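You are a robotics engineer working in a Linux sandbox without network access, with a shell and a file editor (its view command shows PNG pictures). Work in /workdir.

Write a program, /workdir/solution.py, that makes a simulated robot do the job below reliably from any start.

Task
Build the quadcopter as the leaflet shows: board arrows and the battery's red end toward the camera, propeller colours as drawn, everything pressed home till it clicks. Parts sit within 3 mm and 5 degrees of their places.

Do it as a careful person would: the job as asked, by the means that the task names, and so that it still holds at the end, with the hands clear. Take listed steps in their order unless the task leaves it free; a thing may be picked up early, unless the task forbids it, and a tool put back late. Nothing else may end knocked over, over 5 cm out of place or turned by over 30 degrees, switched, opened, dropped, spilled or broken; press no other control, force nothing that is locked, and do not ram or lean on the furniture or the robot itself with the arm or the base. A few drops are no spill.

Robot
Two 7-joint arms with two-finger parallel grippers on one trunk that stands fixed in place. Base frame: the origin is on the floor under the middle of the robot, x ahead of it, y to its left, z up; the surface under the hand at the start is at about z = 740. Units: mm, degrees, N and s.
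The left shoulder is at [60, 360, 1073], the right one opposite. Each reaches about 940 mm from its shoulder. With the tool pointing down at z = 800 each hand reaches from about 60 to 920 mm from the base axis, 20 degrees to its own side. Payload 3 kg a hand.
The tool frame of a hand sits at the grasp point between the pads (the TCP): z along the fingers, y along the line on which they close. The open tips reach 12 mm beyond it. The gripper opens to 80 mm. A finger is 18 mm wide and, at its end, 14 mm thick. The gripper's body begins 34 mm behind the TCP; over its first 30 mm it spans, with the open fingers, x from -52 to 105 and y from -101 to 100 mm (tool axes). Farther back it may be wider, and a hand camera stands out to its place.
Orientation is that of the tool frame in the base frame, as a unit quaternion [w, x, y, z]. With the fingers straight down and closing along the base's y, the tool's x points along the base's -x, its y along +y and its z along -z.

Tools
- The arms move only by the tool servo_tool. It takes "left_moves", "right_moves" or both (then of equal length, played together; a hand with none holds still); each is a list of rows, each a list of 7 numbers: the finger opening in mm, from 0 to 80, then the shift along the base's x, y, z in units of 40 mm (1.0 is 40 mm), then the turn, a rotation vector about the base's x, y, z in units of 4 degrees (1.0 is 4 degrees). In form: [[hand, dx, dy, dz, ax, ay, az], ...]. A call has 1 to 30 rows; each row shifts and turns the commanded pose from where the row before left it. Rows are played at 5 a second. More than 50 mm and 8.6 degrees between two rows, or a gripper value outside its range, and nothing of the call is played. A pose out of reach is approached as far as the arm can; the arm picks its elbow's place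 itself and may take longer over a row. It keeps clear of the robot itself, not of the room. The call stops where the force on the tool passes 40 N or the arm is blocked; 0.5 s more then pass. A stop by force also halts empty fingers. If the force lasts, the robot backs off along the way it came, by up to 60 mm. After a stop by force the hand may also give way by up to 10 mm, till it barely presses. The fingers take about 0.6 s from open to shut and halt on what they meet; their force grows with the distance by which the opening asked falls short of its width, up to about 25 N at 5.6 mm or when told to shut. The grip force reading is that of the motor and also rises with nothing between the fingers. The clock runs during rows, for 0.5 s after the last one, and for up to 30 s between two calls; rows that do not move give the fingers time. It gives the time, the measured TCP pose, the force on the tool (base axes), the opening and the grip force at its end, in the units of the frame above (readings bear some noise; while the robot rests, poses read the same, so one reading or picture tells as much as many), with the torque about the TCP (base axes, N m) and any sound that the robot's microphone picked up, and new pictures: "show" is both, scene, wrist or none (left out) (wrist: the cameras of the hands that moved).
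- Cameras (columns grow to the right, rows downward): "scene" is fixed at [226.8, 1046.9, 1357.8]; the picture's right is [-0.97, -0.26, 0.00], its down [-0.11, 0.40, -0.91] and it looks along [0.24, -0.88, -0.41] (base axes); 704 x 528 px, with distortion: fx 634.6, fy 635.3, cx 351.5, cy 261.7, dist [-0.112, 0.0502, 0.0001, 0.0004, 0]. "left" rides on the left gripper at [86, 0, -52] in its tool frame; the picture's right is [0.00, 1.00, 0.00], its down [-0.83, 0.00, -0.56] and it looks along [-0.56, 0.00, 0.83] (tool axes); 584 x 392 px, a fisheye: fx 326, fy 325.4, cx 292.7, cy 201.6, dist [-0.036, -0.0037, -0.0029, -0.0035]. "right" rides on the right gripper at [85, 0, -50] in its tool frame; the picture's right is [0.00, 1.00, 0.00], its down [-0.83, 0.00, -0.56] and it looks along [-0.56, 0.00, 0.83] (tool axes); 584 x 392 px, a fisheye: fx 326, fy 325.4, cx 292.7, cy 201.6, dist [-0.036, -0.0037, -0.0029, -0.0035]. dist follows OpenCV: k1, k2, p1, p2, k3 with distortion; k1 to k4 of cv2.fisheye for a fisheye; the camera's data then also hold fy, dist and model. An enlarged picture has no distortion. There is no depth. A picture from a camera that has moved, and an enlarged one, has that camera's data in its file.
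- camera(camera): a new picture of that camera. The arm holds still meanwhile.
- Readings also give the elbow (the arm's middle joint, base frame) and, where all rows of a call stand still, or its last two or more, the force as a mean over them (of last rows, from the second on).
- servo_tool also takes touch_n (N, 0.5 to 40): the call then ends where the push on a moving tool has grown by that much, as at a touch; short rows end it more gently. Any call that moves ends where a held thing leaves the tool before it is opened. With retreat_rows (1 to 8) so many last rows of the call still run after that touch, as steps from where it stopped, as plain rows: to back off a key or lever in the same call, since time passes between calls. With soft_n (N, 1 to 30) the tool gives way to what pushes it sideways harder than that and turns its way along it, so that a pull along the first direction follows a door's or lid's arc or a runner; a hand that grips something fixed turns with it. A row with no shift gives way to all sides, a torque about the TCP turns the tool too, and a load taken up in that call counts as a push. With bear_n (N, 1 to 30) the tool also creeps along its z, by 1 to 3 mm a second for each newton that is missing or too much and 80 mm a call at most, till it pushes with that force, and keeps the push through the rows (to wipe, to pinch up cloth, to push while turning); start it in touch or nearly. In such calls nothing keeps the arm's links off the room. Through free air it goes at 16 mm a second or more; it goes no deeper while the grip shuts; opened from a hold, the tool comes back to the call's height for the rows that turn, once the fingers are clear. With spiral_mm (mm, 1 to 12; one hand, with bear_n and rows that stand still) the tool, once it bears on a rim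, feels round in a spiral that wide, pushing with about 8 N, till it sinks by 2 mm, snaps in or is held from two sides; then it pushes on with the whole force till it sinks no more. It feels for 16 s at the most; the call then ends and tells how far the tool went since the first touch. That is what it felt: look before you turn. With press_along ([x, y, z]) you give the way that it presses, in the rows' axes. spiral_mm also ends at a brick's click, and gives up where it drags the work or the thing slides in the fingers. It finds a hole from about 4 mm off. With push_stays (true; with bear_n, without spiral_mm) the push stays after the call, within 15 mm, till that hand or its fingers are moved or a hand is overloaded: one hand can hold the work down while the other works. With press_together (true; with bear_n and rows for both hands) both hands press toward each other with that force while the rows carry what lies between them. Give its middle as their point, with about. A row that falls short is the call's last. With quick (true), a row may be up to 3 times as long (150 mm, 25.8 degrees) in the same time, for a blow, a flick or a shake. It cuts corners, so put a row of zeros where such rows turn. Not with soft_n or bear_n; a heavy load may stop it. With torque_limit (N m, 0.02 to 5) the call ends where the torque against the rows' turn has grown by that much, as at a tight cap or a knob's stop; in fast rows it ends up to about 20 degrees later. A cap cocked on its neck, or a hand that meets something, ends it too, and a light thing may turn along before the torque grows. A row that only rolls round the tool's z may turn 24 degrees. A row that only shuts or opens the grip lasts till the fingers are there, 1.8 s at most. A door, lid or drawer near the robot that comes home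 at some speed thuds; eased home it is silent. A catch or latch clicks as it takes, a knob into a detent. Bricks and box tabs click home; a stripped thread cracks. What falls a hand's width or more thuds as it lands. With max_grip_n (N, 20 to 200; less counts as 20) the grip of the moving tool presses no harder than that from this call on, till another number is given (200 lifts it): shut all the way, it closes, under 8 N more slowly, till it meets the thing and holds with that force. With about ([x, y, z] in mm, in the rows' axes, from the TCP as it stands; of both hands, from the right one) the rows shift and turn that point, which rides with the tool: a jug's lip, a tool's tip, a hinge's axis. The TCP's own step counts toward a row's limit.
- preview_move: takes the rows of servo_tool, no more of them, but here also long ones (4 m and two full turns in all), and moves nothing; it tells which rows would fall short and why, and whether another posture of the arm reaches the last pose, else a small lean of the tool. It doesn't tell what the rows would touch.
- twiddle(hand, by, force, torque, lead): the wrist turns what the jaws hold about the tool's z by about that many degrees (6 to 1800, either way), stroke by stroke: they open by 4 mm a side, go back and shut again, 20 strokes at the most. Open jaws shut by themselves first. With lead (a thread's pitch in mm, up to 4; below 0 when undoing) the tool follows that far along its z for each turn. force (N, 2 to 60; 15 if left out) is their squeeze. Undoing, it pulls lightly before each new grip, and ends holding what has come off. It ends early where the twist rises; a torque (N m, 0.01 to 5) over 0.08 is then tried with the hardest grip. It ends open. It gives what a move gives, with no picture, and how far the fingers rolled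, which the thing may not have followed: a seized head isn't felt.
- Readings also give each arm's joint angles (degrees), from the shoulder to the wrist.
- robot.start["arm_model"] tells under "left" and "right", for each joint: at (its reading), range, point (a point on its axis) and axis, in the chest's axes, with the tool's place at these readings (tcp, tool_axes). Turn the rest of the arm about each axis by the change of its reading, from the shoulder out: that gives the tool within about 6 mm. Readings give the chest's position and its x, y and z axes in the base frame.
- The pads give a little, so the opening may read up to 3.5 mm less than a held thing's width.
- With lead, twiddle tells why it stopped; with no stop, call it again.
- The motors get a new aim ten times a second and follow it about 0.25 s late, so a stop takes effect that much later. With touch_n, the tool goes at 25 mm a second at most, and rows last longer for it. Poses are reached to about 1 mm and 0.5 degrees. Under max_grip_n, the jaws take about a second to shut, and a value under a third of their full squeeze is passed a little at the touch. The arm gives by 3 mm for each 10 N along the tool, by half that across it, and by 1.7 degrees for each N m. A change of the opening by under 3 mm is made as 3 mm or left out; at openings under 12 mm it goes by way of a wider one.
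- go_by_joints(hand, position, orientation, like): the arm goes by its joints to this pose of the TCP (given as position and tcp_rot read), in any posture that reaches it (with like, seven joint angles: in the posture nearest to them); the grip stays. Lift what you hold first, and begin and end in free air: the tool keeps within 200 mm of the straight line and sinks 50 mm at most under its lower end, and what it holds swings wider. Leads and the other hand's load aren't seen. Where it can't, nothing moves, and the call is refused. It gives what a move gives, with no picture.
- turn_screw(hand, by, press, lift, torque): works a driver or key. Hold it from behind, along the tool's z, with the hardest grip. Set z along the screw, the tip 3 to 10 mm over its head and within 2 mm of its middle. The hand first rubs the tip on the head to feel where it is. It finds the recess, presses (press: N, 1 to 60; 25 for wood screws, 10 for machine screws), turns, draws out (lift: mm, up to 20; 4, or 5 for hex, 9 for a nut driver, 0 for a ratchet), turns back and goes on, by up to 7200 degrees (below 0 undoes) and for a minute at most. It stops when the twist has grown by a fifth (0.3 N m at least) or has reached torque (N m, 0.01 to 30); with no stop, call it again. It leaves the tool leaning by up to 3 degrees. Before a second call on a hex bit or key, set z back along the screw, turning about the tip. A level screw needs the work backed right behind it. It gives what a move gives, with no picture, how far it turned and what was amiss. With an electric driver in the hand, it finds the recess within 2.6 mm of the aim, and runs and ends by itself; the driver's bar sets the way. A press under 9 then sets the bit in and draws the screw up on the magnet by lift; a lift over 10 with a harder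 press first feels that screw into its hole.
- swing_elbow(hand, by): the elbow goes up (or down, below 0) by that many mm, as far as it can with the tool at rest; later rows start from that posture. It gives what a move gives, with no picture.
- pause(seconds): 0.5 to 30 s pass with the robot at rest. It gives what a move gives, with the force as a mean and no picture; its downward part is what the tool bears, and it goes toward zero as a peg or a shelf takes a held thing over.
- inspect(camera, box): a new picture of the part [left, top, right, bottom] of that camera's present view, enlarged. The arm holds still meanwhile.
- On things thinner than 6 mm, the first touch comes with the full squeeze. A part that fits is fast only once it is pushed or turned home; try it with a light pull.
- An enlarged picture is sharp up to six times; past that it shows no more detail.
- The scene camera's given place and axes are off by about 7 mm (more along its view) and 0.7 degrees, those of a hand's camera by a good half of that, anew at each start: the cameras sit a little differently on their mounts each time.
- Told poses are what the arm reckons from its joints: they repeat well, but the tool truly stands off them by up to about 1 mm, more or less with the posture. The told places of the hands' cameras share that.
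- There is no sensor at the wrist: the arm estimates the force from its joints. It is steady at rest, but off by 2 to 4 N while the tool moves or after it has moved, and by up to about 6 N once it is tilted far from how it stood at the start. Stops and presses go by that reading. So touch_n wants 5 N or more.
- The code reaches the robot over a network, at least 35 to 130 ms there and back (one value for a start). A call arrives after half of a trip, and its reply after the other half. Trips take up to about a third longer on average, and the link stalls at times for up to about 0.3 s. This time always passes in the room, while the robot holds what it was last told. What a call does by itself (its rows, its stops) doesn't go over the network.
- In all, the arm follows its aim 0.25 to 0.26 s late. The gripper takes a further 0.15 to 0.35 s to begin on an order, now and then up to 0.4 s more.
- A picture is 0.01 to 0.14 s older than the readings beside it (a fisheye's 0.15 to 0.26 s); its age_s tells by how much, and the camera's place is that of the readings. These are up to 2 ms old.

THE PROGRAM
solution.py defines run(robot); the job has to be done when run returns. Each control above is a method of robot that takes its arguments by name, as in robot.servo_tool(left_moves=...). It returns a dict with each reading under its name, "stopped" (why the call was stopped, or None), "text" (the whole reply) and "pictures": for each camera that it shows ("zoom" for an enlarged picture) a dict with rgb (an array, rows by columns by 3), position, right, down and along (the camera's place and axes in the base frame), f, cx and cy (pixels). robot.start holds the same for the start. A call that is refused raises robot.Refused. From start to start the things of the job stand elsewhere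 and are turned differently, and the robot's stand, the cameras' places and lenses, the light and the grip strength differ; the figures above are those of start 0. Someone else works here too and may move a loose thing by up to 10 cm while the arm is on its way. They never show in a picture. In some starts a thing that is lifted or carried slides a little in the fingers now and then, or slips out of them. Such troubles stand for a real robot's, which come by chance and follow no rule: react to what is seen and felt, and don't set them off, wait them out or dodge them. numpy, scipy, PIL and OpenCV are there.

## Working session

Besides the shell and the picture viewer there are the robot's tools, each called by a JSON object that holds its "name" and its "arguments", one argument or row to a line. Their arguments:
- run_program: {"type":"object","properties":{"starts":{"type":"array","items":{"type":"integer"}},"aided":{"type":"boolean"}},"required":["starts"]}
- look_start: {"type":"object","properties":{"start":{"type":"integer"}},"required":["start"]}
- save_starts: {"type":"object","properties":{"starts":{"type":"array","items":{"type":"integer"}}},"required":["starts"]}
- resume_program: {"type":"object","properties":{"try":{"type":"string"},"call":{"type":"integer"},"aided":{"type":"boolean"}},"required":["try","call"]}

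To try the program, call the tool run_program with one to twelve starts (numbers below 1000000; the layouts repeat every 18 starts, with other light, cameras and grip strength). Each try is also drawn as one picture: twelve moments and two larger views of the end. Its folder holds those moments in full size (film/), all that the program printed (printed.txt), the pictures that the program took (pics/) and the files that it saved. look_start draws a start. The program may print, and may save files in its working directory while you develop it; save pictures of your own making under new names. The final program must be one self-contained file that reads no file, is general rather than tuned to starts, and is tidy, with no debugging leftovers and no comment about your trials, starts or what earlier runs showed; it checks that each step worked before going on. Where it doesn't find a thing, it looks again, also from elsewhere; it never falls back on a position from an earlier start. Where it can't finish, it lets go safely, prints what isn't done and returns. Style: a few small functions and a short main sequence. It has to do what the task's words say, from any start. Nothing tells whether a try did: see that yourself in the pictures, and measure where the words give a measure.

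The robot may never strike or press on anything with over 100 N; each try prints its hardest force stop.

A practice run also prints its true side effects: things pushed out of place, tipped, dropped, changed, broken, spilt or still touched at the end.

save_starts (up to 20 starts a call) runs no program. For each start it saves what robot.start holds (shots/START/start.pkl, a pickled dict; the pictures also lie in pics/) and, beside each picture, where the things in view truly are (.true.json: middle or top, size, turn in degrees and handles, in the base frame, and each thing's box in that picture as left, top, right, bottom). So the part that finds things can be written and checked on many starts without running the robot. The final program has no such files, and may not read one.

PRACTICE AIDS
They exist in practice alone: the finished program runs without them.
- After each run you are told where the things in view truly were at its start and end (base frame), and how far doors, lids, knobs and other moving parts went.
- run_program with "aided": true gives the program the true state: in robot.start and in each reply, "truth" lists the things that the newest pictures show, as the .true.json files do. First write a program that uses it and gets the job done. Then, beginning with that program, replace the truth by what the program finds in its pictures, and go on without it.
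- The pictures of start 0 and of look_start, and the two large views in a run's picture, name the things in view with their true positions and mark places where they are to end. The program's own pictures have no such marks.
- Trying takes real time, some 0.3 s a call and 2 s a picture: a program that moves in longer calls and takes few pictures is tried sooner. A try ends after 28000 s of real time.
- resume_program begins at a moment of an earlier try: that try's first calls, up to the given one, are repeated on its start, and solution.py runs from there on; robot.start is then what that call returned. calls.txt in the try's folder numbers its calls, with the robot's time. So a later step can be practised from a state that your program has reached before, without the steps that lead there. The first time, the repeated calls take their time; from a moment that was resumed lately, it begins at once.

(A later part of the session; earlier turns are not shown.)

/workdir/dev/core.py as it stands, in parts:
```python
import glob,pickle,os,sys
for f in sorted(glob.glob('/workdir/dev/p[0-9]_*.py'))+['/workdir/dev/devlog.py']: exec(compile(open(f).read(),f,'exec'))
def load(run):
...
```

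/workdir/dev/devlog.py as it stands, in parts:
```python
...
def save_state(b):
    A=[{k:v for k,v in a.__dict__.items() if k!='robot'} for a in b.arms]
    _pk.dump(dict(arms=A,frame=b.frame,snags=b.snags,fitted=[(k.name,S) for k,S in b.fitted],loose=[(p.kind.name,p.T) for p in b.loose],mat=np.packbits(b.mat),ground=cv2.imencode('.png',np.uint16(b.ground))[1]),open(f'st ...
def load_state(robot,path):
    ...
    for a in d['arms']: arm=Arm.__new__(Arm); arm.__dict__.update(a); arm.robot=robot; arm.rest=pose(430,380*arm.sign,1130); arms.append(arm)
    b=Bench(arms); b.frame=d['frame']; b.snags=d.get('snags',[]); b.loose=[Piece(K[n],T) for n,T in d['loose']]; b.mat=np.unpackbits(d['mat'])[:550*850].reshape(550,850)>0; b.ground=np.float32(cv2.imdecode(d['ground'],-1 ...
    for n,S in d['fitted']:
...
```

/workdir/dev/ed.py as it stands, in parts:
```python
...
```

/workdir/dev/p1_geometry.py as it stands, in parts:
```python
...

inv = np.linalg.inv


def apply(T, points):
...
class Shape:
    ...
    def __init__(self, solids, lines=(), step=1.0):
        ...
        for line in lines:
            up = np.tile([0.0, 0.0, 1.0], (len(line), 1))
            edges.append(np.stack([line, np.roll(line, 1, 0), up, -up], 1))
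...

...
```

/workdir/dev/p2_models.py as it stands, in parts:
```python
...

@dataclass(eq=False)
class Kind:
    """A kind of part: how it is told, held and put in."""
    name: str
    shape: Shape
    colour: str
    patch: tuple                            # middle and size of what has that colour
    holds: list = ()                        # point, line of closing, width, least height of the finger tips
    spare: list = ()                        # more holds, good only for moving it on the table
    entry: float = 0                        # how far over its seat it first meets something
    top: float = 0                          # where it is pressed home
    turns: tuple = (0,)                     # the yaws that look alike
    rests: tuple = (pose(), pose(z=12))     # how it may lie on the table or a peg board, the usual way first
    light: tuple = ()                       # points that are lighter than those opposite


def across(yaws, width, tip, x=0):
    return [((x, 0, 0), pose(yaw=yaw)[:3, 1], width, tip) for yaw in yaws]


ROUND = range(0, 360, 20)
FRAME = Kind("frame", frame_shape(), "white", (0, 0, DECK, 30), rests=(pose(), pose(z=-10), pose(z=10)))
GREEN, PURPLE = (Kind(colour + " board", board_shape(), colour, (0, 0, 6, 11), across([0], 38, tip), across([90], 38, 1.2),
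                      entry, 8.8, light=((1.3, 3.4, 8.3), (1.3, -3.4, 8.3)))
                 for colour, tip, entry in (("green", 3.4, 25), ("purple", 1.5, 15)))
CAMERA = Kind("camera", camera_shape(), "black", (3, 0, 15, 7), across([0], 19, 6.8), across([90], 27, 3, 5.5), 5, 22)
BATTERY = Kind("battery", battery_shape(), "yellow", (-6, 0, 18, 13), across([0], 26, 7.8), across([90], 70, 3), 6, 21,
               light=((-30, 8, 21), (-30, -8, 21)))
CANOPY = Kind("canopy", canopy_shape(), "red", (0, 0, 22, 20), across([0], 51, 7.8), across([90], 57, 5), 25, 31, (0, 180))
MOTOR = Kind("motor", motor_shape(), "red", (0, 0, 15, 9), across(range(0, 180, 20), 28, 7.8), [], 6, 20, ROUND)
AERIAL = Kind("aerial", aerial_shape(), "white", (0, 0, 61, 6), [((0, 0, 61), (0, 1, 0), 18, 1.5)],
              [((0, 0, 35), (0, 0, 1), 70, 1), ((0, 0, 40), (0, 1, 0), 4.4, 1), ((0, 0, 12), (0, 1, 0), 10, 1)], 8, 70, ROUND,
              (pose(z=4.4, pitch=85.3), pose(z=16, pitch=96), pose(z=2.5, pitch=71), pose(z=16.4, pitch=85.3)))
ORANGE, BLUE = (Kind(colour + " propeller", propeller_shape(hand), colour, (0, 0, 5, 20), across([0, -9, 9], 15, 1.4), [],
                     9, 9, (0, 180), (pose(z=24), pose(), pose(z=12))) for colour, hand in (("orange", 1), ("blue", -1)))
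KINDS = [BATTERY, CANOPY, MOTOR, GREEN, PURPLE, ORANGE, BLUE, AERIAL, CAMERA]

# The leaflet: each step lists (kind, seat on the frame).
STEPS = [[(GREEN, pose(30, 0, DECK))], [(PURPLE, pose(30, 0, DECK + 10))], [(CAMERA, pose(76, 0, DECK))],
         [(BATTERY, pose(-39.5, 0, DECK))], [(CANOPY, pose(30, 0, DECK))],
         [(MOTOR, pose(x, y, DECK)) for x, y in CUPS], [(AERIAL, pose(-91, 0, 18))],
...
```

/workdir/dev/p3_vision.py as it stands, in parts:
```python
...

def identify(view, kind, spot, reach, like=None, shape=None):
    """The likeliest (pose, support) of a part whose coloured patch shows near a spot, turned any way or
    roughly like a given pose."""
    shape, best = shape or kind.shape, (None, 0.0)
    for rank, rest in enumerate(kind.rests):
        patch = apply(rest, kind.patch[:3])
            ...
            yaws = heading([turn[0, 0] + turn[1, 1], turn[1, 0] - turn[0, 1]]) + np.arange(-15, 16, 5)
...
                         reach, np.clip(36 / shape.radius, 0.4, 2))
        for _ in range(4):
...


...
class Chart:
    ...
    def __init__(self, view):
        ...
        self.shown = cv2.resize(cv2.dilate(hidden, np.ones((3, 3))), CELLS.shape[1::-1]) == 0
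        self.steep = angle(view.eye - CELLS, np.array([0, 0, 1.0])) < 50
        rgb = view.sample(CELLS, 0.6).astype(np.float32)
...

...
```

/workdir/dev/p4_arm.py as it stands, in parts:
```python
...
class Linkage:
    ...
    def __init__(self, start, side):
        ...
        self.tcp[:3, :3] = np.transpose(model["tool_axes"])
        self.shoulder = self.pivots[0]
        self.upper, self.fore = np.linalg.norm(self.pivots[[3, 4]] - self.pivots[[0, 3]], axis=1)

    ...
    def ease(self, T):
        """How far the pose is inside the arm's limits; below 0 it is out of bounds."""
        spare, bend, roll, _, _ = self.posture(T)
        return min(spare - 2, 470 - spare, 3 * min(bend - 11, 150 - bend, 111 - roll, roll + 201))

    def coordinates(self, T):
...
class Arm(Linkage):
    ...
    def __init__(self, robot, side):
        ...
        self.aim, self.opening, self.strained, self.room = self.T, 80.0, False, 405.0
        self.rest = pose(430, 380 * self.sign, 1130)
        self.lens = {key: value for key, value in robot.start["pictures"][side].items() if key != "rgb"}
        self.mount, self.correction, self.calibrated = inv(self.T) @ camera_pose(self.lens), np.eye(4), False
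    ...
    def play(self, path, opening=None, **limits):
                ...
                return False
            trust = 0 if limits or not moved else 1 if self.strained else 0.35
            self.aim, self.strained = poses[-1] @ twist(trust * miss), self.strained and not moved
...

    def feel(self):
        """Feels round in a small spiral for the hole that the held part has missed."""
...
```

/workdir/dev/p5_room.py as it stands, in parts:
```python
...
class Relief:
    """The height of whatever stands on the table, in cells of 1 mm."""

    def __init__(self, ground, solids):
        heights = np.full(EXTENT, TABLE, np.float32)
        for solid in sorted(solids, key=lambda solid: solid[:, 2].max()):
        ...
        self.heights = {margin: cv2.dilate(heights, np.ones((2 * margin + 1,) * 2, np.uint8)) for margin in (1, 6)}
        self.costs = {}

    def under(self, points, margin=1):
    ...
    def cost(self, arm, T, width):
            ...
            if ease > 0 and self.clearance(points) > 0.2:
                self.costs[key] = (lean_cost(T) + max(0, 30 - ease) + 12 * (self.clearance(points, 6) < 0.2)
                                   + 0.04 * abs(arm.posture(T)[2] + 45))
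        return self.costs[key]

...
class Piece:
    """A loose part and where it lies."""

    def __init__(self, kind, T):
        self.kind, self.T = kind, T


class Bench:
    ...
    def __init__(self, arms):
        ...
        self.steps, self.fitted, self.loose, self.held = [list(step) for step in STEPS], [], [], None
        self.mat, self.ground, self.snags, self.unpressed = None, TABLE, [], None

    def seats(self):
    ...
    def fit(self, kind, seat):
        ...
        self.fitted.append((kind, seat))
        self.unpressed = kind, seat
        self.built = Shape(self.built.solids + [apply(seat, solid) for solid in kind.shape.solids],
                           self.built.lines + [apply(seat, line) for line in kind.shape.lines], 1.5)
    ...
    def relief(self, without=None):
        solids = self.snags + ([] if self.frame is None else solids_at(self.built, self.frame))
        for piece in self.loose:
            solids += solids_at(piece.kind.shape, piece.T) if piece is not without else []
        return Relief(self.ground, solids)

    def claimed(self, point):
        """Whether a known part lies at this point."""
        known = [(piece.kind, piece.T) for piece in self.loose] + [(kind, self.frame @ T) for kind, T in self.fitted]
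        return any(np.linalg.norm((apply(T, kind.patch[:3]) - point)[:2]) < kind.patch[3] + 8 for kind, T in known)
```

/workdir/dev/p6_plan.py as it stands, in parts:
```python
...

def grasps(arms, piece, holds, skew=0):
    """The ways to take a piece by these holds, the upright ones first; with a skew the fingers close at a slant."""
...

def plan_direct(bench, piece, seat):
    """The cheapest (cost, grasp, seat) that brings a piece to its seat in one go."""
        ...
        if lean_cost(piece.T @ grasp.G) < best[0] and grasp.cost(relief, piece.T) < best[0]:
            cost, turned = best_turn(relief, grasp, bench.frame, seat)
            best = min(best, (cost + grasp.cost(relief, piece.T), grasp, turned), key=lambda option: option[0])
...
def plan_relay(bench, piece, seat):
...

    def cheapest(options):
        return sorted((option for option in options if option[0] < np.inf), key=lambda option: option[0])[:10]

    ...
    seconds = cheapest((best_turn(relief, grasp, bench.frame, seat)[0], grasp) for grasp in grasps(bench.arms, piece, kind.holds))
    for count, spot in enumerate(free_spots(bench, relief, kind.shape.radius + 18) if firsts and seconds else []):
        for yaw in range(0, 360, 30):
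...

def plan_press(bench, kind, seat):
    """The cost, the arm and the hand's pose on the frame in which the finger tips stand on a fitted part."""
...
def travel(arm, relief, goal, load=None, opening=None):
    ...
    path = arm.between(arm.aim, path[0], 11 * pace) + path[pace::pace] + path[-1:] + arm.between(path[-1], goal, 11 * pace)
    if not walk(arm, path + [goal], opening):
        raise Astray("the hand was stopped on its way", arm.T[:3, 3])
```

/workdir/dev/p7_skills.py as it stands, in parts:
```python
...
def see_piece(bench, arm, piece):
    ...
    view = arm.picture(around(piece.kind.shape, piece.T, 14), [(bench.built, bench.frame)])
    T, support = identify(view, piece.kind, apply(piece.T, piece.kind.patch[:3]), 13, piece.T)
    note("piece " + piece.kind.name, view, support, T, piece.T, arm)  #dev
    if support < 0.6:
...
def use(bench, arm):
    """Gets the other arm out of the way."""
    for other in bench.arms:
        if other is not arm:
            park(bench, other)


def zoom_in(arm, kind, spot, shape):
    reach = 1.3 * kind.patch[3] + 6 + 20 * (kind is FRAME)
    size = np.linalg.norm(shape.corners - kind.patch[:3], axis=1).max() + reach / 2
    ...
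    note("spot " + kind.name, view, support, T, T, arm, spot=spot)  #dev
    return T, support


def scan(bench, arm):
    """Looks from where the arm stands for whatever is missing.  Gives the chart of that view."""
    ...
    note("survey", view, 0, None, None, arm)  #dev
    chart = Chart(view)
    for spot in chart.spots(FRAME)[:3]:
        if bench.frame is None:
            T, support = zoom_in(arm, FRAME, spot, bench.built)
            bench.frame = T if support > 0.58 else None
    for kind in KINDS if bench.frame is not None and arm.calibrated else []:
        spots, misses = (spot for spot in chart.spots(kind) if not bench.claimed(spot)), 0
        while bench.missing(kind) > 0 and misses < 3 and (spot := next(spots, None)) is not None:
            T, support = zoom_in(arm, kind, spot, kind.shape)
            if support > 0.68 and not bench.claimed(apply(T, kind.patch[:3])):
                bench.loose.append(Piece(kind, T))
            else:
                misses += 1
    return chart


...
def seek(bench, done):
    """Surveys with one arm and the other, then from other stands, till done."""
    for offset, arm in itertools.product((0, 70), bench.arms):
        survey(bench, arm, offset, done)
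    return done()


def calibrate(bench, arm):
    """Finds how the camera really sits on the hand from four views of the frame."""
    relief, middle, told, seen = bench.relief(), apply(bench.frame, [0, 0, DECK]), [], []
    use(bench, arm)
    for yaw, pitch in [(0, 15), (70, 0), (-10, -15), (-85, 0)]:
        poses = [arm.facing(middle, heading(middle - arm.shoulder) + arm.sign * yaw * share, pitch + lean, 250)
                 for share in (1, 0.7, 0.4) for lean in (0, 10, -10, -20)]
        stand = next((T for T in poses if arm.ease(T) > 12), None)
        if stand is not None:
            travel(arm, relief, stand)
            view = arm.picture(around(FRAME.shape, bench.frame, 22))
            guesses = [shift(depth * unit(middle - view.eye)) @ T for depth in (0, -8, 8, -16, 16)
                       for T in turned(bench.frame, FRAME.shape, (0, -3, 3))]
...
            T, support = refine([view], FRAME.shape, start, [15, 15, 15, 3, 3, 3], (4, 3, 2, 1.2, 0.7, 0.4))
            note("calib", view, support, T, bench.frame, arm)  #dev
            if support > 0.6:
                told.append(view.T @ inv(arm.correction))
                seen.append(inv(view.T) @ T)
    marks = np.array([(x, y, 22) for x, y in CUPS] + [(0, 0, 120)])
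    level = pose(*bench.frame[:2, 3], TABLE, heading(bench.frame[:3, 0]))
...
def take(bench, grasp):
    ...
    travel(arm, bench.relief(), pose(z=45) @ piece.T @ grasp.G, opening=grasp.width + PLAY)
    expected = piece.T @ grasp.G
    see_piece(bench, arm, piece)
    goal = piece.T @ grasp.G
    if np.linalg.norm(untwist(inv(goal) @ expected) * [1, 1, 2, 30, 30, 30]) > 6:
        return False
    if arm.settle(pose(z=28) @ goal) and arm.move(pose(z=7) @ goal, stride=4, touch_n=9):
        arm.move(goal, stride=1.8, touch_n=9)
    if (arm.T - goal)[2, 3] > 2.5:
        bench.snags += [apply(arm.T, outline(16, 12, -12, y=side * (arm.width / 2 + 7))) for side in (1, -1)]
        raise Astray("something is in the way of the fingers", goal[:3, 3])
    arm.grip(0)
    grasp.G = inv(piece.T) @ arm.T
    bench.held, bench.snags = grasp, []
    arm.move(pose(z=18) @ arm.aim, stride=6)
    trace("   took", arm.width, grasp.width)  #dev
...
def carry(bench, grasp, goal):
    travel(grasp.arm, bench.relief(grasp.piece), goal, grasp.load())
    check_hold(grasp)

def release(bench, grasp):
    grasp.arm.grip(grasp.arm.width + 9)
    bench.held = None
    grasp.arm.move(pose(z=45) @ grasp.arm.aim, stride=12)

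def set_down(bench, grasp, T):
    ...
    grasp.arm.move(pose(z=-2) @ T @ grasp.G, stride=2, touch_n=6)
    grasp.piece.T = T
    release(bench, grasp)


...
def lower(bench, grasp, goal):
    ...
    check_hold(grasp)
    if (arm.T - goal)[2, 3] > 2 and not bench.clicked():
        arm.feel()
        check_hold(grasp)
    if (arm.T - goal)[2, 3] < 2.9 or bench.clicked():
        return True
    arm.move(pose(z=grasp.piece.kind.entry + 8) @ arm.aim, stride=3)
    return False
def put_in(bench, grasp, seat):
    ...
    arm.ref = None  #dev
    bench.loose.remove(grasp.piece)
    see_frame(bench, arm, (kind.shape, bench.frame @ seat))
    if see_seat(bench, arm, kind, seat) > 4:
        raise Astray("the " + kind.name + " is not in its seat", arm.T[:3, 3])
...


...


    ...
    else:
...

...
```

```bash
cd /workdir/dev; python3 - <<'E'
from ed import sub
s=open('p2_models.py').read()
a=s.index('@dataclass(eq=False)'); b=s.index('KINDS = [')
s=s[:a]+'''@dataclass(eq=False)
class Kind:
    """A kind of part: how it is told, held and put in."""
    name: str
    shape: Shape
    colour: str
    patch: tuple                            # middle and size of what has that colour
    holds: list = ()                        # point, line of closing, width, least height of the finger tips
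    spare: list = ()                        # more holds, good only for moving it on the table
    entry: float = 0                        # how far over its seat it first meets something
    top: float = 0                          # where it is pressed home
    topple: float = 0                       # the lean from which it falls back into its usual way of lying
    turns: tuple = (0,)                     # the yaws that look alike
    rests: tuple = (pose(), pose(z=12))     # how it may lie on the table or a peg board, the usual way first
    light: tuple = ()                       # points that are lighter than those opposite

    def lean(self, T):
        """How far a pose is tipped from the usual way of lying."""
        return abs(angle(T[2, :3], UP) - angle(self.rests[0][2, :3], UP))


def across(yaws, width, tip, z, x=0):
    return [((x, 0, z), pose(yaw=yaw)[:3, 1], width, tip) for yaw in yaws]


ROUND = range(0, 360, 20)
FRAME = Kind("frame", frame_shape(), "white", (0, 0, DECK, 30), rests=(pose(), pose(z=-10), pose(z=10)))
GREEN, PURPLE = (Kind(colour + " board", board_shape(), colour, (0, 0, 6, 11),
                      holds=across([0], 38, tip, 5), spare=across([90], 38, 1.2, 5), entry=entry, top=8.8, topple=70,
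                      light=((1.3, 3.4, 8.3), (1.3, -3.4, 8.3)))
                 for colour, tip, entry in (("green", 3.4, 25), ("purple", 1.5, 15)))
CAMERA = Kind("camera", camera_shape(), "black", (3, 0, 15, 7),
              holds=across([0], 19, 6.8, 11), spare=across([90], 27, 3, 12, 5.5), entry=5, top=22, topple=22)
BATTERY = Kind("battery", battery_shape(), "yellow", (-6, 0, 18, 13),
               holds=across([0], 26, 7.8, 10.5), spare=across([90], 70, 3, 10.5), entry=6, top=21, topple=35,
               light=((-30, 8, 21), (-30, -8, 21)))
CANOPY = Kind("canopy", canopy_shape(), "red", (0, 0, 22, 20),
              holds=across([0], 51, 7.8, 14), spare=across([90], 57, 5, 14), entry=25, top=31, topple=35, turns=(0, 180))
MOTOR = Kind("motor", motor_shape(), "red", (0, 0, 15, 9),
             holds=across(range(0, 180, 20), 28, 7.8, 10), entry=6, top=20, topple=42, turns=ROUND)
AERIAL = Kind("aerial", aerial_shape(), "white", (0, 0, 61, 6),
              holds=across([0], 18, 1.5, 61), spare=[((0, 0, 35), UP, 70, 1), *across([0], 4.4, 1, 40), *across([0], 10, 1, 12)],
              entry=8, top=70, topple=60, turns=ROUND,
              rests=(pose(z=4.4, pitch=85.3), pose(z=16, pitch=96), pose(z=2.5, pitch=71), pose(z=16.4, pitch=85.3)))
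ORANGE, BLUE = (Kind(colour + " propeller", propeller_shape(hand), colour, (0, 0, 5, 20),
                     holds=across([0, -9, 9], 15, 1.4, 4.5), entry=9, top=9, topple=78, turns=(0, 180),
                     rests=(pose(z=24), pose(), pose(z=12))) for colour, hand in (("orange", 1), ("blue", -1)))
'''+s[b:]
open('p2_models.py','w').write(s)
sub('p1_geometry.py',('inv = np.linalg.inv\n','inv = np.linalg.inv\nUP = np.array([0.0, 0.0, 1.0])\n'),
('up = np.tile([0.0, 0.0, 1.0], (len(line), 1))','up = np.tile(UP, (len(line), 1))'))
sub('p3_vision.py',
('''def identify(view, kind, spot, reach, like=None, shape=None):
    """The likeliest (pose, support) of a part whose coloured patch shows near a spot, turned any way or
    roughly like a given pose."""
    shape, best = shape or kind.shape, (None, 0.0)
    for rank, rest in enumerate(kind.rests):''','''def identify(view, kind, spot, reach, like=None, shape=None, rests=None):
    """The likeliest (pose, support) of a part at rest whose coloured patch shows near a spot, turned any way or
    roughly like a given pose."""
    shape, best = shape or kind.shape, (None, 0.0)
    for rank, rest in enumerate(rests or kind.rests):'''),
('''        matches = search([view], shape, [pose(*place, yaw) @ shift(-patch) @ rest for yaw in yaws[:1 if kind is MOTOR else None]],
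''','''        matches = search([view], shape, [pose(*place, yaw) @ shift(-patch) @ rest for yaw in yaws],
'''),
('angle(view.eye - CELLS, np.array([0, 0, 1.0]))','angle(view.eye - CELLS, UP)'))
sub('p4_arm.py',
('''        self.shoulder = self.pivots[0]
''','''        self.shoulder, self.rest = self.pivots[0], pose(430, 380 * self.sign, 1130)
'''),
('''        self.rest = pose(430, 380 * self.sign, 1130)
''',''),
('''        """How far the pose is inside the arm's limits; below 0 it is out of bounds."""
        spare, bend, roll, _, _ = self.posture(T)
        return min(spare - 2, 470 - spare, 3 * min(bend - 11, 150 - bend, 111 - roll, roll + 201))
''','''        """How far the pose is inside the arm's limits and clear of the other, parked hand; below 0 it is not."""
        spare, bend, roll, _, _ = self.posture(T)
        apart = np.linalg.norm(apply(T, 207 * UP)[:2] - self.rest[:2, 3] * [1, -1])
        return min(spare - 2, 470 - spare, apart - 220, 3 * min(bend - 11, 150 - bend, 111 - roll, roll + 201))
'''),
('trust = 0 if limits or not moved else 1 if self.strained else 0.35','trust = 0 if limits or not moved else 1 if self.strained or np.linalg.norm(miss[:3]) > 4 else 0.35'))
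sub('p5_room.py',
('''    """The height of whatever stands on the table, in cells of 1 mm."""

    def __init__(self, ground, solids):
''','''    """The height of whatever stands on the table, in cells of 1 mm, and the (arm, pose) pairs that went wrong."""

    def __init__(self, ground, solids, flops):
'''),
('        self.costs = {}\n','        self.flops, self.costs = flops, {}\n'),
('''                self.costs[key] = (lean_cost(T) + max(0, 30 - ease) + 12 * (self.clearance(points, 6) < 0.2)
                                   + 0.04 * abs(arm.posture(T)[2] + 45))
''','''                flops = sum(other is arm and np.linalg.norm(untwist(inv(flop) @ T) * [1, 1, 0.3, 60, 60, 60]) < 30
                            for other, flop in self.flops)
                self.costs[key] = (lean_cost(T) + max(0, 30 - ease) + 12 * (self.clearance(points, 6) < 0.2)
                                   + 0.04 * abs(arm.posture(T)[2] + 45) + 100 * flops)
'''),
('''    """A loose part and where it lies."""

    def __init__(self, kind, T):
        self.kind, self.T = kind, T
''','''    """A loose part and where it lies; rests holds its way of lying where that is none of the usual ones."""

    def __init__(self, kind, T, rests=None):
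        self.kind, self.T, self.rests = kind, T, rests
'''),
('''        self.mat, self.ground, self.snags, self.unpressed = None, TABLE, [], None
''','''        self.mat, self.ground, self.flops, self.examined = None, TABLE, [], []
        self.tried, self.unpressed = None, None
'''),
('        self.unpressed = kind, seat\n','        self.tried, self.unpressed, self.flops = None, (kind, seat), []\n'),
('''        solids = self.snags + ([] if self.frame is None else solids_at(self.built, self.frame))
''','''        solids = [] if self.frame is None else solids_at(self.built, self.frame)
'''),
('return Relief(self.ground, solids)','return Relief(self.ground, solids, self.flops)'),
('''    def claimed(self, point):
        """Whether a known part lies at this point."""
        known = [(piece.kind, piece.T) for piece in self.loose] + [(kind, self.frame @ T) for kind, T in self.fitted]
        return any(np.linalg.norm((apply(T, kind.patch[:3]) - point)[:2]) < kind.patch[3] + 8 for kind, T in known)
''','''    def claimed(self, point, colour):
        """Whether a known part that shows this colour lies at this point."""
        known = [(piece.kind, piece.T) for piece in self.loose] + [(kind, self.frame @ T) for kind, T in self.fitted]
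        return any(np.linalg.norm((apply(T, kind.patch[:3]) - point)[:2]) < kind.patch[3] + 8
                   for kind, T in known if colour in (kind.colour, "black", "white"))
'''))
s=open('p6_plan.py').read()
a=s.index('def grasps('); b=s.index('def plan_direct(')
s=s[:a]+'''def grasps(arms, piece, holds, skew=0, lift=0):
    """The ways to take a piece by these holds, the upright ones first.  With a skew the fingers close at a slant,
    and with a lift they take it higher up."""
    for tilt, (point, line, width, tip), side in itertools.product(TILTS, holds, (1, -1)):
        line, drop = side * piece.T[:3, :3] @ line, 9 * np.abs(pose(pitch=tilt)[2, :3]).sum()
        span = (width + 18 * np.sin(np.radians(abs(skew)))) / np.cos(np.radians(skew))
        if abs(line[2]) < 0.7 and span < 74:
            hold = pose(*apply(piece.T, point), heading(line) - 90, roll=np.degrees(np.arcsin(line[2])))
            near = apply(inv(hold) @ piece.T, piece.kind.shape.points)
            heights = near[np.linalg.norm(near[:, :2], axis=1) < width / 2 + 20, 2]
            rise = max(0, heights.min() + tip + drop, heights.max() - 28) + lift
            if not lift or rise - drop < min(heights.max() - 3.5, width / 6):
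                hand = hold @ pose(z=rise, yaw=skew, pitch=tilt) @ pose(z=3)
                yield from (Grasp(arm, piece, inv(piece.T) @ hand, span) for arm in arms)


def cheapest(options, count):
    """The first few of some (cost, ...) tuples, without those that can't be done."""
    return sorted((option for option in options if option[0] < np.inf), key=lambda option: option[0])[:count]


def any_grasps(bench, relief, piece):
    """(cost, grasp) pairs for just moving a piece; in a tight place, poorer ones."""
    for skew, lift in [(0, 0), (0, 3), (12, 0), (0, 7), (24, 0), (12, 3), (34, 0), (0, 12), (24, 3), (24, 7), (34, 7)]:
        options = cheapest(((grasp.cost(relief, piece.T) + extra, grasp) for side in {skew, -skew}
                            for holds, extra in ((piece.kind.holds, 0), (piece.kind.spare, 25))
                            for grasp in grasps(bench.arms, piece, holds, side, lift)), 80)
        if options:
            break
    return options


def best_turn(bench, relief, grasp, seat):
    """The cost and the seat, turned the way that suits the hand best.  A propeller may point anywhere."""
    kind, options = grasp.piece.kind, [(np.inf, seat)]
    for turn in range(0, 360, 20) if kind in (ORANGE, BLUE) else kind.turns:
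        T = bench.frame @ seat @ pose(yaw=turn)
        if kind not in (ORANGE, BLUE) or relief.clearance(apply(T, ring(2, 5, 49, corners=4) * [[1], [1], [1], [1]])) > -99:
            options.append((grasp.cost(relief, T) + 30 * (turn not in kind.turns), seat @ pose(yaw=turn)))
    return min(options, key=lambda option: option[0])


'''+s[b:]
s=s.replace('''        if kind not in (ORANGE, BLUE) or relief.clearance(apply(T, ring(2, 5, 49, corners=4) * [[1], [1], [1], [1]])) > -99:
''','''        if kind not in (ORANGE, BLUE) or relief.clearance(apply(T, [(52, 0, 4), (-52, 0, 4)])) > 0:
''')
s=s.replace('best_turn(relief, grasp, bench.frame, seat)','best_turn(bench, relief, grasp, seat)')
a=s.index('''
    def cheapest(options):'''); b=s.index('    for count, spot in enumerate(free_spots')
s=s[:a]+'''    firsts = any_grasps(bench, relief, piece)[:10]
    seconds = cheapest(((best_turn(bench, relief, grasp, seat)[0], grasp) for grasp in grasps(bench.arms, piece, kind.holds)), 10)
'''+s[b:]
a=s.index('def plan_press(')
s=s[:a]+'''def plan_righting(bench, piece):
    """The cheapest (cost, grasp, pose) that lets a tipped piece fall back into its usual way of lying, or else
    onto a side from which that can be done."""
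    relief, kind, swings, plans = bench.relief(piece), piece.kind, [], []
    for cost, grasp in any_grasps(bench, relief, piece):
        load, fingers = grasp.load(), hand_points(grasp.width + PLAY)
        for hand in (pose(pitch=tilt) for tilt in range(-72, 91, 3)):
            lean, low = kind.lean(hand @ inv(grasp.G)), apply(hand, load)[:, 2].min()
            fall = max(0, low - apply(hand, fingers)[:, 2].min() + 4) if hand[2, 2] < 0.9 else 0
            outcome = 0.7 * lean if lean < kind.topple else 60 + lean + 4 * min(abs(lean - 90), 180 - lean)
            swings.append((0.3 * cost + 0.05 * lean_cost(hand) + outcome + fall, grasp, pose(z=TABLE + fall - low) @ hand))
    spots = free_spots(bench, relief, kind.shape.radius + 45)[:12]
    for cost, grasp, hand in cheapest(swings, 40):
        places = (pose(*spot, 0, yaw) @ hand for spot in spots for yaw in range(0, 360, 30))
        plans += [(cost + 0.3 * (extra - lean_cost(hand)), grasp, T @ inv(grasp.G))
                  for extra, T in cheapest(((relief.cost(grasp.arm, T, grasp.width), T) for T in places), 1)]
        if len(plans) > 3:
            break
    return min(plans + [(np.inf, None, None)], key=lambda plan: plan[0])


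'''+s[a:]
s=s.replace('''    if not walk(arm, path + [goal], opening):
        raise Astray("the hand was stopped on its way", arm.T[:3, 3])
''','''    if not walk(arm, path + [goal], opening):
        raise Astray("the hand was stopped on its way", arm.T[:3, 3])
    if 4 < np.linalg.norm((arm.T - goal)[:3, 3]) < 25:
        arm.move(goal, stride=10)
    if np.linalg.norm(untwist(inv(goal) @ arm.T) * [1, 1, 1, 60, 60, 60]) > 15:
        relief.flops.append((arm, goal))
        raise Astray("the hand does not get there", goal[:3, 3])
''')
open('p6_plan.py','w').write(s)

sub('p7_skills.py',
('13, piece.T)\n    note("piece "','13, piece.T, rests=piece.rests)\n    note("piece "'),
('''def zoom_in(arm, kind, spot, shape):''','''def zoom_in(arm, kind, spot, shape):
    """An enlarged view of a spot, and the pose and support of a part that rests there."""'''),
('''    return T, support


def scan(bench, arm):''','''    return view, T, support


def circle(bench, arm, point, sides):
    """Brings the camera to face a point from these sides, (yaw, pitch) pairs, as far as it can; halts at each."""
    relief = bench.relief()
    for yaw, pitch in sides:
        poses = [arm.facing(point, heading(point - arm.shoulder) + arm.sign * yaw * share, pitch + lean, 250)
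                 for share in (1, 0.7, 0.4) for lean in (0, 10, -10, -20, 20)]
        stand = next((T for T in poses if arm.ease(T) > 12 and relief.cost(arm, T, 69) < 100), None)
        if stand is not None:
            travel(arm, relief, stand)
            yield stand


def examine(bench, arm, kind, spot, view):
    """Looks at a doubtful spot from more sides, for a piece that may have tumbled."""
    bench.examined.append((kind, spot))
    size, views = kind.shape.radius + kind.patch[3] + 20, [view]
    for _ in circle(bench, arm, spot, [(70, -5), (-85, -5)]):
        views.append(arm.picture(spot + np.r_[ring(size, -12), ring(size, 35)]))
    T, support = recognise(views, kind, spot) if len(views) > 1 else (None, 0)
    for view in views: note("odd " + kind.name, view, support, T, T, arm, spot=spot)  #dev
    if support > 0.68 and not bench.claimed(apply(T, kind.patch[:3]), kind.colour):
        bench.loose.append(Piece(kind, T, [pose(z=-TABLE) @ T]))


def scan(bench, arm):'''),
('''            T, support = zoom_in(arm, FRAME, spot, bench.built)''','''            _, T, support = zoom_in(arm, FRAME, spot, bench.built)'''),
('''    chart = Chart(view)
    for spot in chart.spots(FRAME)''','''    chart, doubts = Chart(view), []
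    for spot in chart.spots(FRAME)'''),
('''        spots, misses = (spot for spot in chart.spots(kind) if not bench.claimed(spot)), 0
        while bench.missing(kind) > 0 and misses < 3 and (spot := next(spots, None)) is not None:
            T, support = zoom_in(arm, kind, spot, kind.shape)
            if support > 0.68 and not bench.claimed(apply(T, kind.patch[:3])):
                bench.loose.append(Piece(kind, T))
            else:
                misses += 1
    return chart
''','''        spots, enough = (spot for spot in chart.spots(kind) if not bench.claimed(spot, kind.colour)), len(doubts) + 3
        while bench.missing(kind) > 0 and len(doubts) < enough and (spot := next(spots, None)) is not None:
            view, T, support = zoom_in(arm, kind, spot, kind.shape)
            if support > (0.68 if bench.mat is None else 0.78) and not bench.claimed(apply(T, kind.patch[:3]), kind.colour):
                bench.loose.append(Piece(kind, T))
            else:
                doubts.append((-support, kind, spot, view))
    for _, kind, spot, view in cheapest(doubts, 6) if bench.mat is not None else []:
        if bench.missing(kind) > 0 and not any(other is kind and np.linalg.norm(seen - spot) < 20 for other, seen in bench.examined):
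            examine(bench, arm, kind, spot, view)
    return chart
'''),
('''    for offset, arm in itertools.product((0, 70), bench.arms):
        survey(bench, arm, offset, done)
''','''    for offset, arm in itertools.product((0, 70), bench.arms):
        survey(bench, arm, offset, done)
        bench.examined = []
'''),
('''    relief, middle, told, seen = bench.relief(), apply(bench.frame, [0, 0, DECK]), [], []
    use(bench, arm)
    for yaw, pitch in [(0, 15), (70, 0), (-10, -15), (-85, 0)]:
        poses = [arm.facing(middle, heading(middle - arm.shoulder) + arm.sign * yaw * share, pitch + lean, 250)
                 for share in (1, 0.7, 0.4) for lean in (0, 10, -10, -20)]
        stand = next((T for T in poses if arm.ease(T) > 12), None)
        if stand is not None:
            travel(arm, relief, stand)
            view = arm.picture(around(FRAME.shape, bench.frame, 22))
            guesses = [shift(depth * unit(middle - view.eye)) @ T for depth in (0, -8, 8, -16, 16)
                       for T in turned(bench.frame, FRAME.shape, (0, -3, 3))]
            start = search([view], FRAME.shape, guesses, 28, 1.0)[0][1]
            T, support = refine([view], FRAME.shape, start, [15, 15, 15, 3, 3, 3], (4, 3, 2, 1.2, 0.7, 0.4))
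            note("calib", view, support, T, bench.frame, arm)  #dev
            if support > 0.6:
                told.append(view.T @ inv(arm.correction))
                seen.append(inv(view.T) @ T)
''','''    middle, told, seen = apply(bench.frame, [0, 0, DECK]), [], []
    use(bench, arm)
    for _ in circle(bench, arm, middle, [(0, 15), (70, 0), (-10, -15), (-85, 0)]):
        view = arm.picture(around(FRAME.shape, bench.frame, 22))
        guesses = [shift(depth * unit(middle - view.eye)) @ T for depth in (0, -8, 8, -16, 16)
                   for T in turned(bench.frame, FRAME.shape, (0, -3, 3))]
        start = search([view], FRAME.shape, guesses, 28, 1.0)[0][1]
        T, support = refine([view], FRAME.shape, start, [15, 15, 15, 3, 3, 3], (4, 3, 2, 1.2, 0.7, 0.4))
        note("calib", view, support, T, bench.frame, arm)  #dev
        if support > 0.6:
            told.append(view.T @ inv(arm.correction))
            seen.append(inv(view.T) @ T)
'''),
('''    expected = piece.T @ grasp.G
    see_piece(bench, arm, piece)
    goal = piece.T @ grasp.G
    if np.linalg.norm(untwist(inv(goal) @ expected) * [1, 1, 2, 30, 30, 30]) > 6:
        return False
''','''    expected = piece.T @ grasp.G
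    bench.loose.remove(piece)
    see_piece(bench, arm, piece)
    goal = piece.T @ grasp.G
    if np.linalg.norm(untwist(inv(goal) @ expected) * [1, 1, 2, 30, 30, 30]) > 6:
        bench.loose.append(piece)
        return False
'''),
('''        bench.snags += [apply(arm.T, outline(16, 12, -12, y=side * (arm.width / 2 + 7))) for side in (1, -1)]
''','''        bench.flops.append((arm, goal))
'''),
('    bench.held, bench.snags = grasp, []\n','    bench.held = grasp\n'),
('travel(grasp.arm, bench.relief(grasp.piece), goal','travel(grasp.arm, bench.relief(), goal'),
('''    grasp.piece.T = T
    release(bench, grasp)
''','''    release(bench, grasp)
'''),
('''    if (arm.T - goal)[2, 3] > 2 and not bench.clicked():
        arm.feel()
        check_hold(grasp)
    if (arm.T - goal)[2, 3] < 2.9 or bench.clicked():
        return True
''','''    for coax, height in ((arm.bear, 2), (arm.feel, 2.9)):
        if (arm.T - goal)[2, 3] > height and not bench.clicked():
            coax()
            check_hold(grasp)
    if (arm.T - goal)[2, 3] < 2.9 or bench.clicked():
        if np.linalg.norm((goal - arm.T)[:2, 3]) > 2:
            arm.move(pose(*(goal - arm.T)[:2, 3]) @ arm.aim, stride=1)
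        return True
'''),
('''    for other in bench.arms:
        other.sounds = ""
    if not any(lower(bench, grasp, line_up(bench, grasp, seat)) for _ in range(3)):
''','''    bench.tried = kind, seat
    for other in bench.arms:
        other.sounds = ""
    if not any(lower(bench, grasp, line_up(bench, grasp, seat)) for _ in range(3)):
        bench.flops.append((arm, arm.T))
'''),
('''    bench.loose.remove(grasp.piece)
    see_frame(bench, arm, (kind.shape, bench.frame @ seat))
    if see_seat(bench, arm, kind, seat) > 4:
''','''    see_frame(bench, arm, (kind.shape, bench.frame @ seat))
    if see_seat(bench, arm, kind, seat) > 4:
        arm.grip(0)
        bench.held = grasp      # it may have clung to a finger
'''),
('''    if (arm.T - goal)[2, 3] > 6:
        raise''','''    bench.flops.append((arm, goal))
    if (arm.T - goal)[2, 3] > 6:
        raise'''),
('    bench.unpressed = None\n\n','    bench.unpressed, bench.flops = None, []\n\n'),
('''    relay = plan_relay(bench, piece, seat) if cost > (150 if piece.kind is AERIAL else 60) else [np.inf]
    if relay[0] < cost:
        trace("== relay", piece.kind.name, round(relay[0]), relay[1].arm.side, desc(piece.T @ relay[1].G), desc(relay[2]))  #dev
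        if take(bench, relay[1]):
            set_down(bench, *relay[1:])
    elif grasp is None:
        bench.snags = []
''','''    tipped, detour = piece.kind.lean(piece.T) > 17, [np.inf]
    if cost > (150 if piece.kind is AERIAL else 60):
        detour = plan_righting(bench, piece) if tipped else plan_relay(bench, piece, seat)
    if detour[0] < cost:
        _, grasp, T = detour
        trace("== right" if tipped else "== relay", piece.kind.name, round(detour[0]), grasp.arm.side, desc(piece.T @ grasp.G), desc(T @ grasp.G), "lean", round(piece.kind.lean(piece.T)), round(piece.kind.lean(T)))  #dev
        if take(bench, grasp):
            set_down(bench, grasp, T)
            look_again(bench, T[:2, 3]) if tipped else bench.loose.append(Piece(piece.kind, T))
    elif grasp is None:
'''),
('''        relief = bench.relief(grasp.piece)
        grasp.width''','''        relief = bench.relief()
        grasp.width'''),
('''    if grasp is not None:
        bench.loose.remove(grasp.piece)
        bench.held = None
    return''','''    bench.held = None
    return'''),
('''    """Forgets what lay near a place and finds it anew, from close by first."""''','''    """Checks what lay near a place and finds what is missing, from close by first."""'''),
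('''    bench.loose = [piece for piece in bench.loose if np.linalg.norm(piece.T[:2, 3] - near) > 110]
''','''    bench.examined = []
    for piece in [piece for piece in bench.loose if np.linalg.norm(piece.T[:2, 3] - near) < 110]:
        try:
            see_piece(bench, arm, piece)
        except Astray:
            bench.loose.remove(piece)
'''),
('''            for kind, seat in list(bench.seats()):
                if bench.missing(kind) > 0 and see_seat(bench, arm, kind, seat) < 4:
                    bench.fit(kind, seat)
''','''            if bench.tried and bench.missing(bench.tried[0]) > 0 and see_seat(bench, arm, *bench.tried) < 4:
                bench.fit(*bench.tried)
'''))
sub('p4_arm.py',('''    def feel(self):''','''    def bear(self):
        """Bears down lightly, which takes a held part past a rub."""
        self.play([self.aim] * 7, bear_n=8, press_along=[0, 0, -1])

    def feel(self):'''))
sub('devlog.py',("frame=b.frame,snags=b.snags,fitted","frame=b.frame,fitted"),(" b.snags=d.get('snags',[]);",""),
("loose=[(p.kind.name,p.T) for p in b.loose]","loose=[(p.kind.name,p.T,p.rests) for p in b.loose]"),("[Piece(K[n],T) for n,T in d['loose']]","[Piece(K[n],*r) for n,*r in d['loose']]"))
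E
cat > t4.py <<'E'
from core import *
import time
b=load_state(None,'/workdir/runs/024_start23/state_%s.pkl'%sorted(int(f.split('_')[-1][:-4]) for f in glob.glob('/workdir/runs/024_start23/state_*'))[0])
for kind,p,r in [(GREEN,180,0),(BLUE,180,0),(CAMERA,180,0),(CAMERA,-90,0),(CAMERA,0,90),(BATTERY,0,90),(BATTERY,180,0),(BATTERY,90,0),(CANOPY,180,0),(CANOPY,90,0),(MOTOR,90,0),(MOTOR,146,0),(AERIAL,180,0)]:
  for yaw in (20,110):
    pc=Piece(kind,pose(pitch=p,roll=r)); pc.T=laid_at(pc,(420,-120),yaw); t=time.process_time()
    c,g,T=plan_righting(b,pc)
    if g is None: print(kind.name,p,r,'none'); continue
    print(kind.name,p,r,round(c),g.arm.side,desc(pc.T@g.G).round(),desc(T@g.G).round(),'lean',round(kind.lean(T)),'fall',round(apply(T,kind.shape.corners)[:,2].min()-740),f'{time.process_time()-t:.1f}s')
E
python3 t4.py; python3 plans.py ../runs/024_start22/state_85.pkl ../runs/024_start22/state_583.pkl
```

```text
green board 180 0 none
green board 180 0 none
blue propeller 180 0 none
blue propeller 180 0 none
camera 180 0 180 right [ 427. -118.  762. -160.  -27.   -0.] [ 530. -330.  776.  120.   63.    0.] lean 90 fall 15 0.4s
camera 180 0 191 right [ 419. -116.  762.  110.  -27.    0.] [ 530. -330.  776.  120.   63.    0.] lean 90 fall 27 0.4s
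camera -90 0 32 right [ 419. -120.  761.   20.  -21.    0.] [ 530. -330.  759.  120.   48.    0.] lean 21 fall 1 0.3s
camera -90 0 24 right [ 420. -121.  762.  110.  -27.    0.] [ 530. -330.  758.  120.   45.   -0.] lean 18 fall 0 0.2s
camera 0 90 31 right [ 421. -122.  758.  110.  -27.    0.] [ 530. -330.  758.  120.   45.    0.] lean 18 fall 0 0.2s
camera 0 90 32 right [ 422. -119.  758. -160.  -27.    0.] [ 530. -330.  758.  120.   45.   -0.] lean 18 fall 0 0.3s
battery 0 90 none
battery 0 90 none
battery 180 0 none
battery 180 0 none
battery 90 0 none
battery 90 0 none
canopy 180 0 none
canopy 180 0 none
canopy 90 0 none
canopy 90 0 none
motor 90 0 24 right [ 417. -121.  763. -160.  -27.    0.] [ 530. -330.  758.  120.   45.   -0.] lean 18 fall 0 0.3s
motor 90 0 33 right [ 421. -122.  763.  110.   40.    0.] [ 530. -330.  760.   60.  -27.    0.] lean 23 fall 0 0.3s
motor 146 0 80 right [ 419. -120.  763. -160.  -27.    0.] [ 530. -330.  790. -120.   78.   -0.] lean 41 fall 33 0.7s
motor 146 0 91 right [ 419. -122.  762.  -53.  -27.   11.] [ 530. -330.  792. -120.   81.    0.] lean 40 fall 36 0.6s
aerial 180 0 none
aerial 180 0 none
../runs/024_start22/state_85.pkl
  aerial [ 534.  188.  745. -137.] direct 114 left [-137.   40.] [-130.  -45.] press 43 0.5s
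  blue propeller [510. 289. 764.  78.] direct 52 left [-93.  12.] [-41.  12.] press 53 1.3s
  orange propeller [456. 299. 764.  75.] direct 60 left [-114.  -12.] [-39. -12.] press 47 0.7s
../runs/024_start22/state_583.pkl
  blue propeller [510. 289. 764.  78.] direct 54 left [-102.  -12.] [-54. -12.] press 55 0.6s
```

```bash
cd /workdir/dev; python3 - <<'E'
from ed import sub
sub('p6_plan.py',
('''            swings.append((0.3 * cost + 0.05 * lean_cost(hand) + outcome + fall, grasp, pose(z=TABLE + fall - low) @ hand))
    spots = free_spots(bench, relief, kind.shape.radius + 45)[:12]
    for cost, grasp, hand in cheapest(swings, 40):
        places = (pose(*spot, 0, yaw) @ hand for spot in spots for yaw in range(0, 360, 30))
        plans += [(cost + 0.3 * (extra - lean_cost(hand)), grasp, T @ inv(grasp.G))
                  for extra, T in cheapest(((relief.cost(grasp.arm, T, grasp.width), T) for T in places), 1)]
        if len(plans) > 3:
            break
    return min(plans + [(np.inf, None, None)], key=lambda plan: plan[0])
''','''            swings.append((0.3 * cost + 0.05 * lean_cost(hand) + outcome + fall, grasp, pose(z=TABLE + fall - low) @ hand))
    spots = [(spot, crowded) for crowded, margin in ((0, 45), (6, 30), (12, 12))
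             for spot in free_spots(bench, relief, kind.shape.radius + margin)[:16:2]]
    for cost, grasp, hand in cheapest(swings, 8):
        for (spot, crowded), yaw in itertools.product(spots, range(0, 360, 30)):
            T = pose(*spot, 0, yaw) @ hand
            rise = max(0, 0.5 - relief.clearance(apply(T, hand_points(grasp.width + PLAY)), 6))
            extra = relief.cost(grasp.arm, pose(z=rise) @ T, grasp.width) - lean_cost(T)
            plans.append((cost + crowded + rise + 0.5 * extra, grasp, pose(z=rise) @ T @ inv(grasp.G)))
    return min(plans + [(np.inf, None, None)], key=lambda plan: plan[0])
'''))
E
sed -i 's/(420,-120)/(400,-140)/' t4.py; python3 t4.py
```

```text
green board 180 0 113 right [ 401. -140.  758. -160.  -27.   -0.] [ 530. -330.  795. -120.   84.    0.] lean 69 fall 39 0.6s
green board 180 0 112 right [ 400. -141.  758.  110.  -27.    0.] [ 530. -330.  795. -120.   84.    0.] lean 69 fall 39 0.6s
blue propeller 180 0 84 right [ 401. -140.  756. -169.  -27.    0.] [ 530. -330.  789.  120.   75.    0.] lean 78 fall 0 0.5s
blue propeller 180 0 84 right [ 400. -141.  756.  101.  -27.    0.] [ 530. -330.  789.  120.   75.    0.] lean 78 fall 0 0.4s
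camera 180 0 180 right [ 407. -138.  762. -160.  -27.   -0.] [ 530. -330.  776.  120.   63.    0.] lean 90 fall 15 1.2s
camera 180 0 191 right [ 399. -136.  762.  110.  -27.    0.] [ 530. -330.  776.  120.   63.    0.] lean 90 fall 27 1.2s
camera -90 0 43 left [ 398. -141.  762. -160.   40.    0.] [ 500. -180.  763.  -90.  -30.    0.] lean 20 fall 4 0.9s
camera -90 0 24 right [ 400. -141.  762.  110.  -27.    0.] [ 530. -330.  758.  120.   45.   -0.] lean 18 fall 0 0.8s
camera 0 90 31 right [ 401. -142.  758.  110.  -27.    0.] [ 530. -330.  758.  120.   45.    0.] lean 18 fall 0 0.8s
camera 0 90 32 right [ 402. -139.  758. -160.  -27.    0.] [ 530. -330.  758.  120.   45.   -0.] lean 18 fall 0 0.9s
battery 0 90 44 right [ 400. -141.  758.  110.  -27.    0.] [ 500. -180.  757.   90.   45.   -0.] lean 18 fall 1 0.3s
battery 0 90 45 right [ 401. -140.  758. -160.  -27.    0.] [ 500. -180.  757.   90.   45.    0.] lean 18 fall 1 0.4s
battery 180 0 177 right [ 401. -140.  763. -160.  -27.   -0.] [ 500. -180.  776.   90.   63.   -0.] lean 90 fall 0 0.5s
battery 180 0 176 right [ 400. -141.  763.  110.  -27.    0.] [ 500. -180.  776.   90.   63.   -0.] lean 90 fall 0 0.5s
battery 90 0 34 right [ 401. -140.  785. -160.  -21.    0.] [ 500. -180.  764.  120.   51.    0.] lean 18 fall 0 0.4s
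battery 90 0 42 right [ 399. -138.  785.  110.   33.    0.] [ 500. -180.  769.   90.  -33.    0.] lean 24 fall 0 0.3s
canopy 180 0 182 right [ 401. -140.  763. -160.  -27.   -0.] [ 500. -180.  776.   90.   63.   -0.] lean 90 fall 6 0.5s
canopy 180 0 182 right [ 400. -141.  763.  110.  -27.    0.] [ 500. -180.  776.   90.   63.   -0.] lean 90 fall 6 0.5s
canopy 90 0 34 right [ 400. -140.  772. -160.  -27.    0.] [ 500. -180.  763.   90.   51.    0.] lean 12 fall 1 0.3s
canopy 90 0 43 right [ 400. -140.  772.  110.   27.    0.] [ 530. -330.  769.   60.  -33.    0.] lean 30 fall 0 0.3s
motor 90 0 24 right [ 397. -141.  763. -160.  -27.    0.] [ 530. -330.  758.  120.   45.   -0.] lean 18 fall 0 0.9s
motor 90 0 34 right [ 401. -142.  763.  110.   40.    0.] [ 530. -330.  760.   60.  -27.    0.] lean 23 fall 0 0.8s
motor 146 0 80 right [ 399. -140.  763. -160.  -27.    0.] [ 530. -330.  790. -120.   78.   -0.] lean 41 fall 33 1.3s
motor 146 0 89 right [ 399. -142.  762.  -53.  -27.   11.] [ 530. -330.  792. -120.   81.    0.] lean 40 fall 36 1.2s
aerial 180 0 38 right [ 401. -140.  785. -160.  -21.    0.] [ 500. -180.  763.  120.   51.    0.] lean 23 fall 0 0.8s
aerial 180 0 37 right [ 400. -141.  785.  110.  -21.    0.] [ 500. -180.  763.  120.   51.    0.] lean 23 fall 0 0.6s
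```

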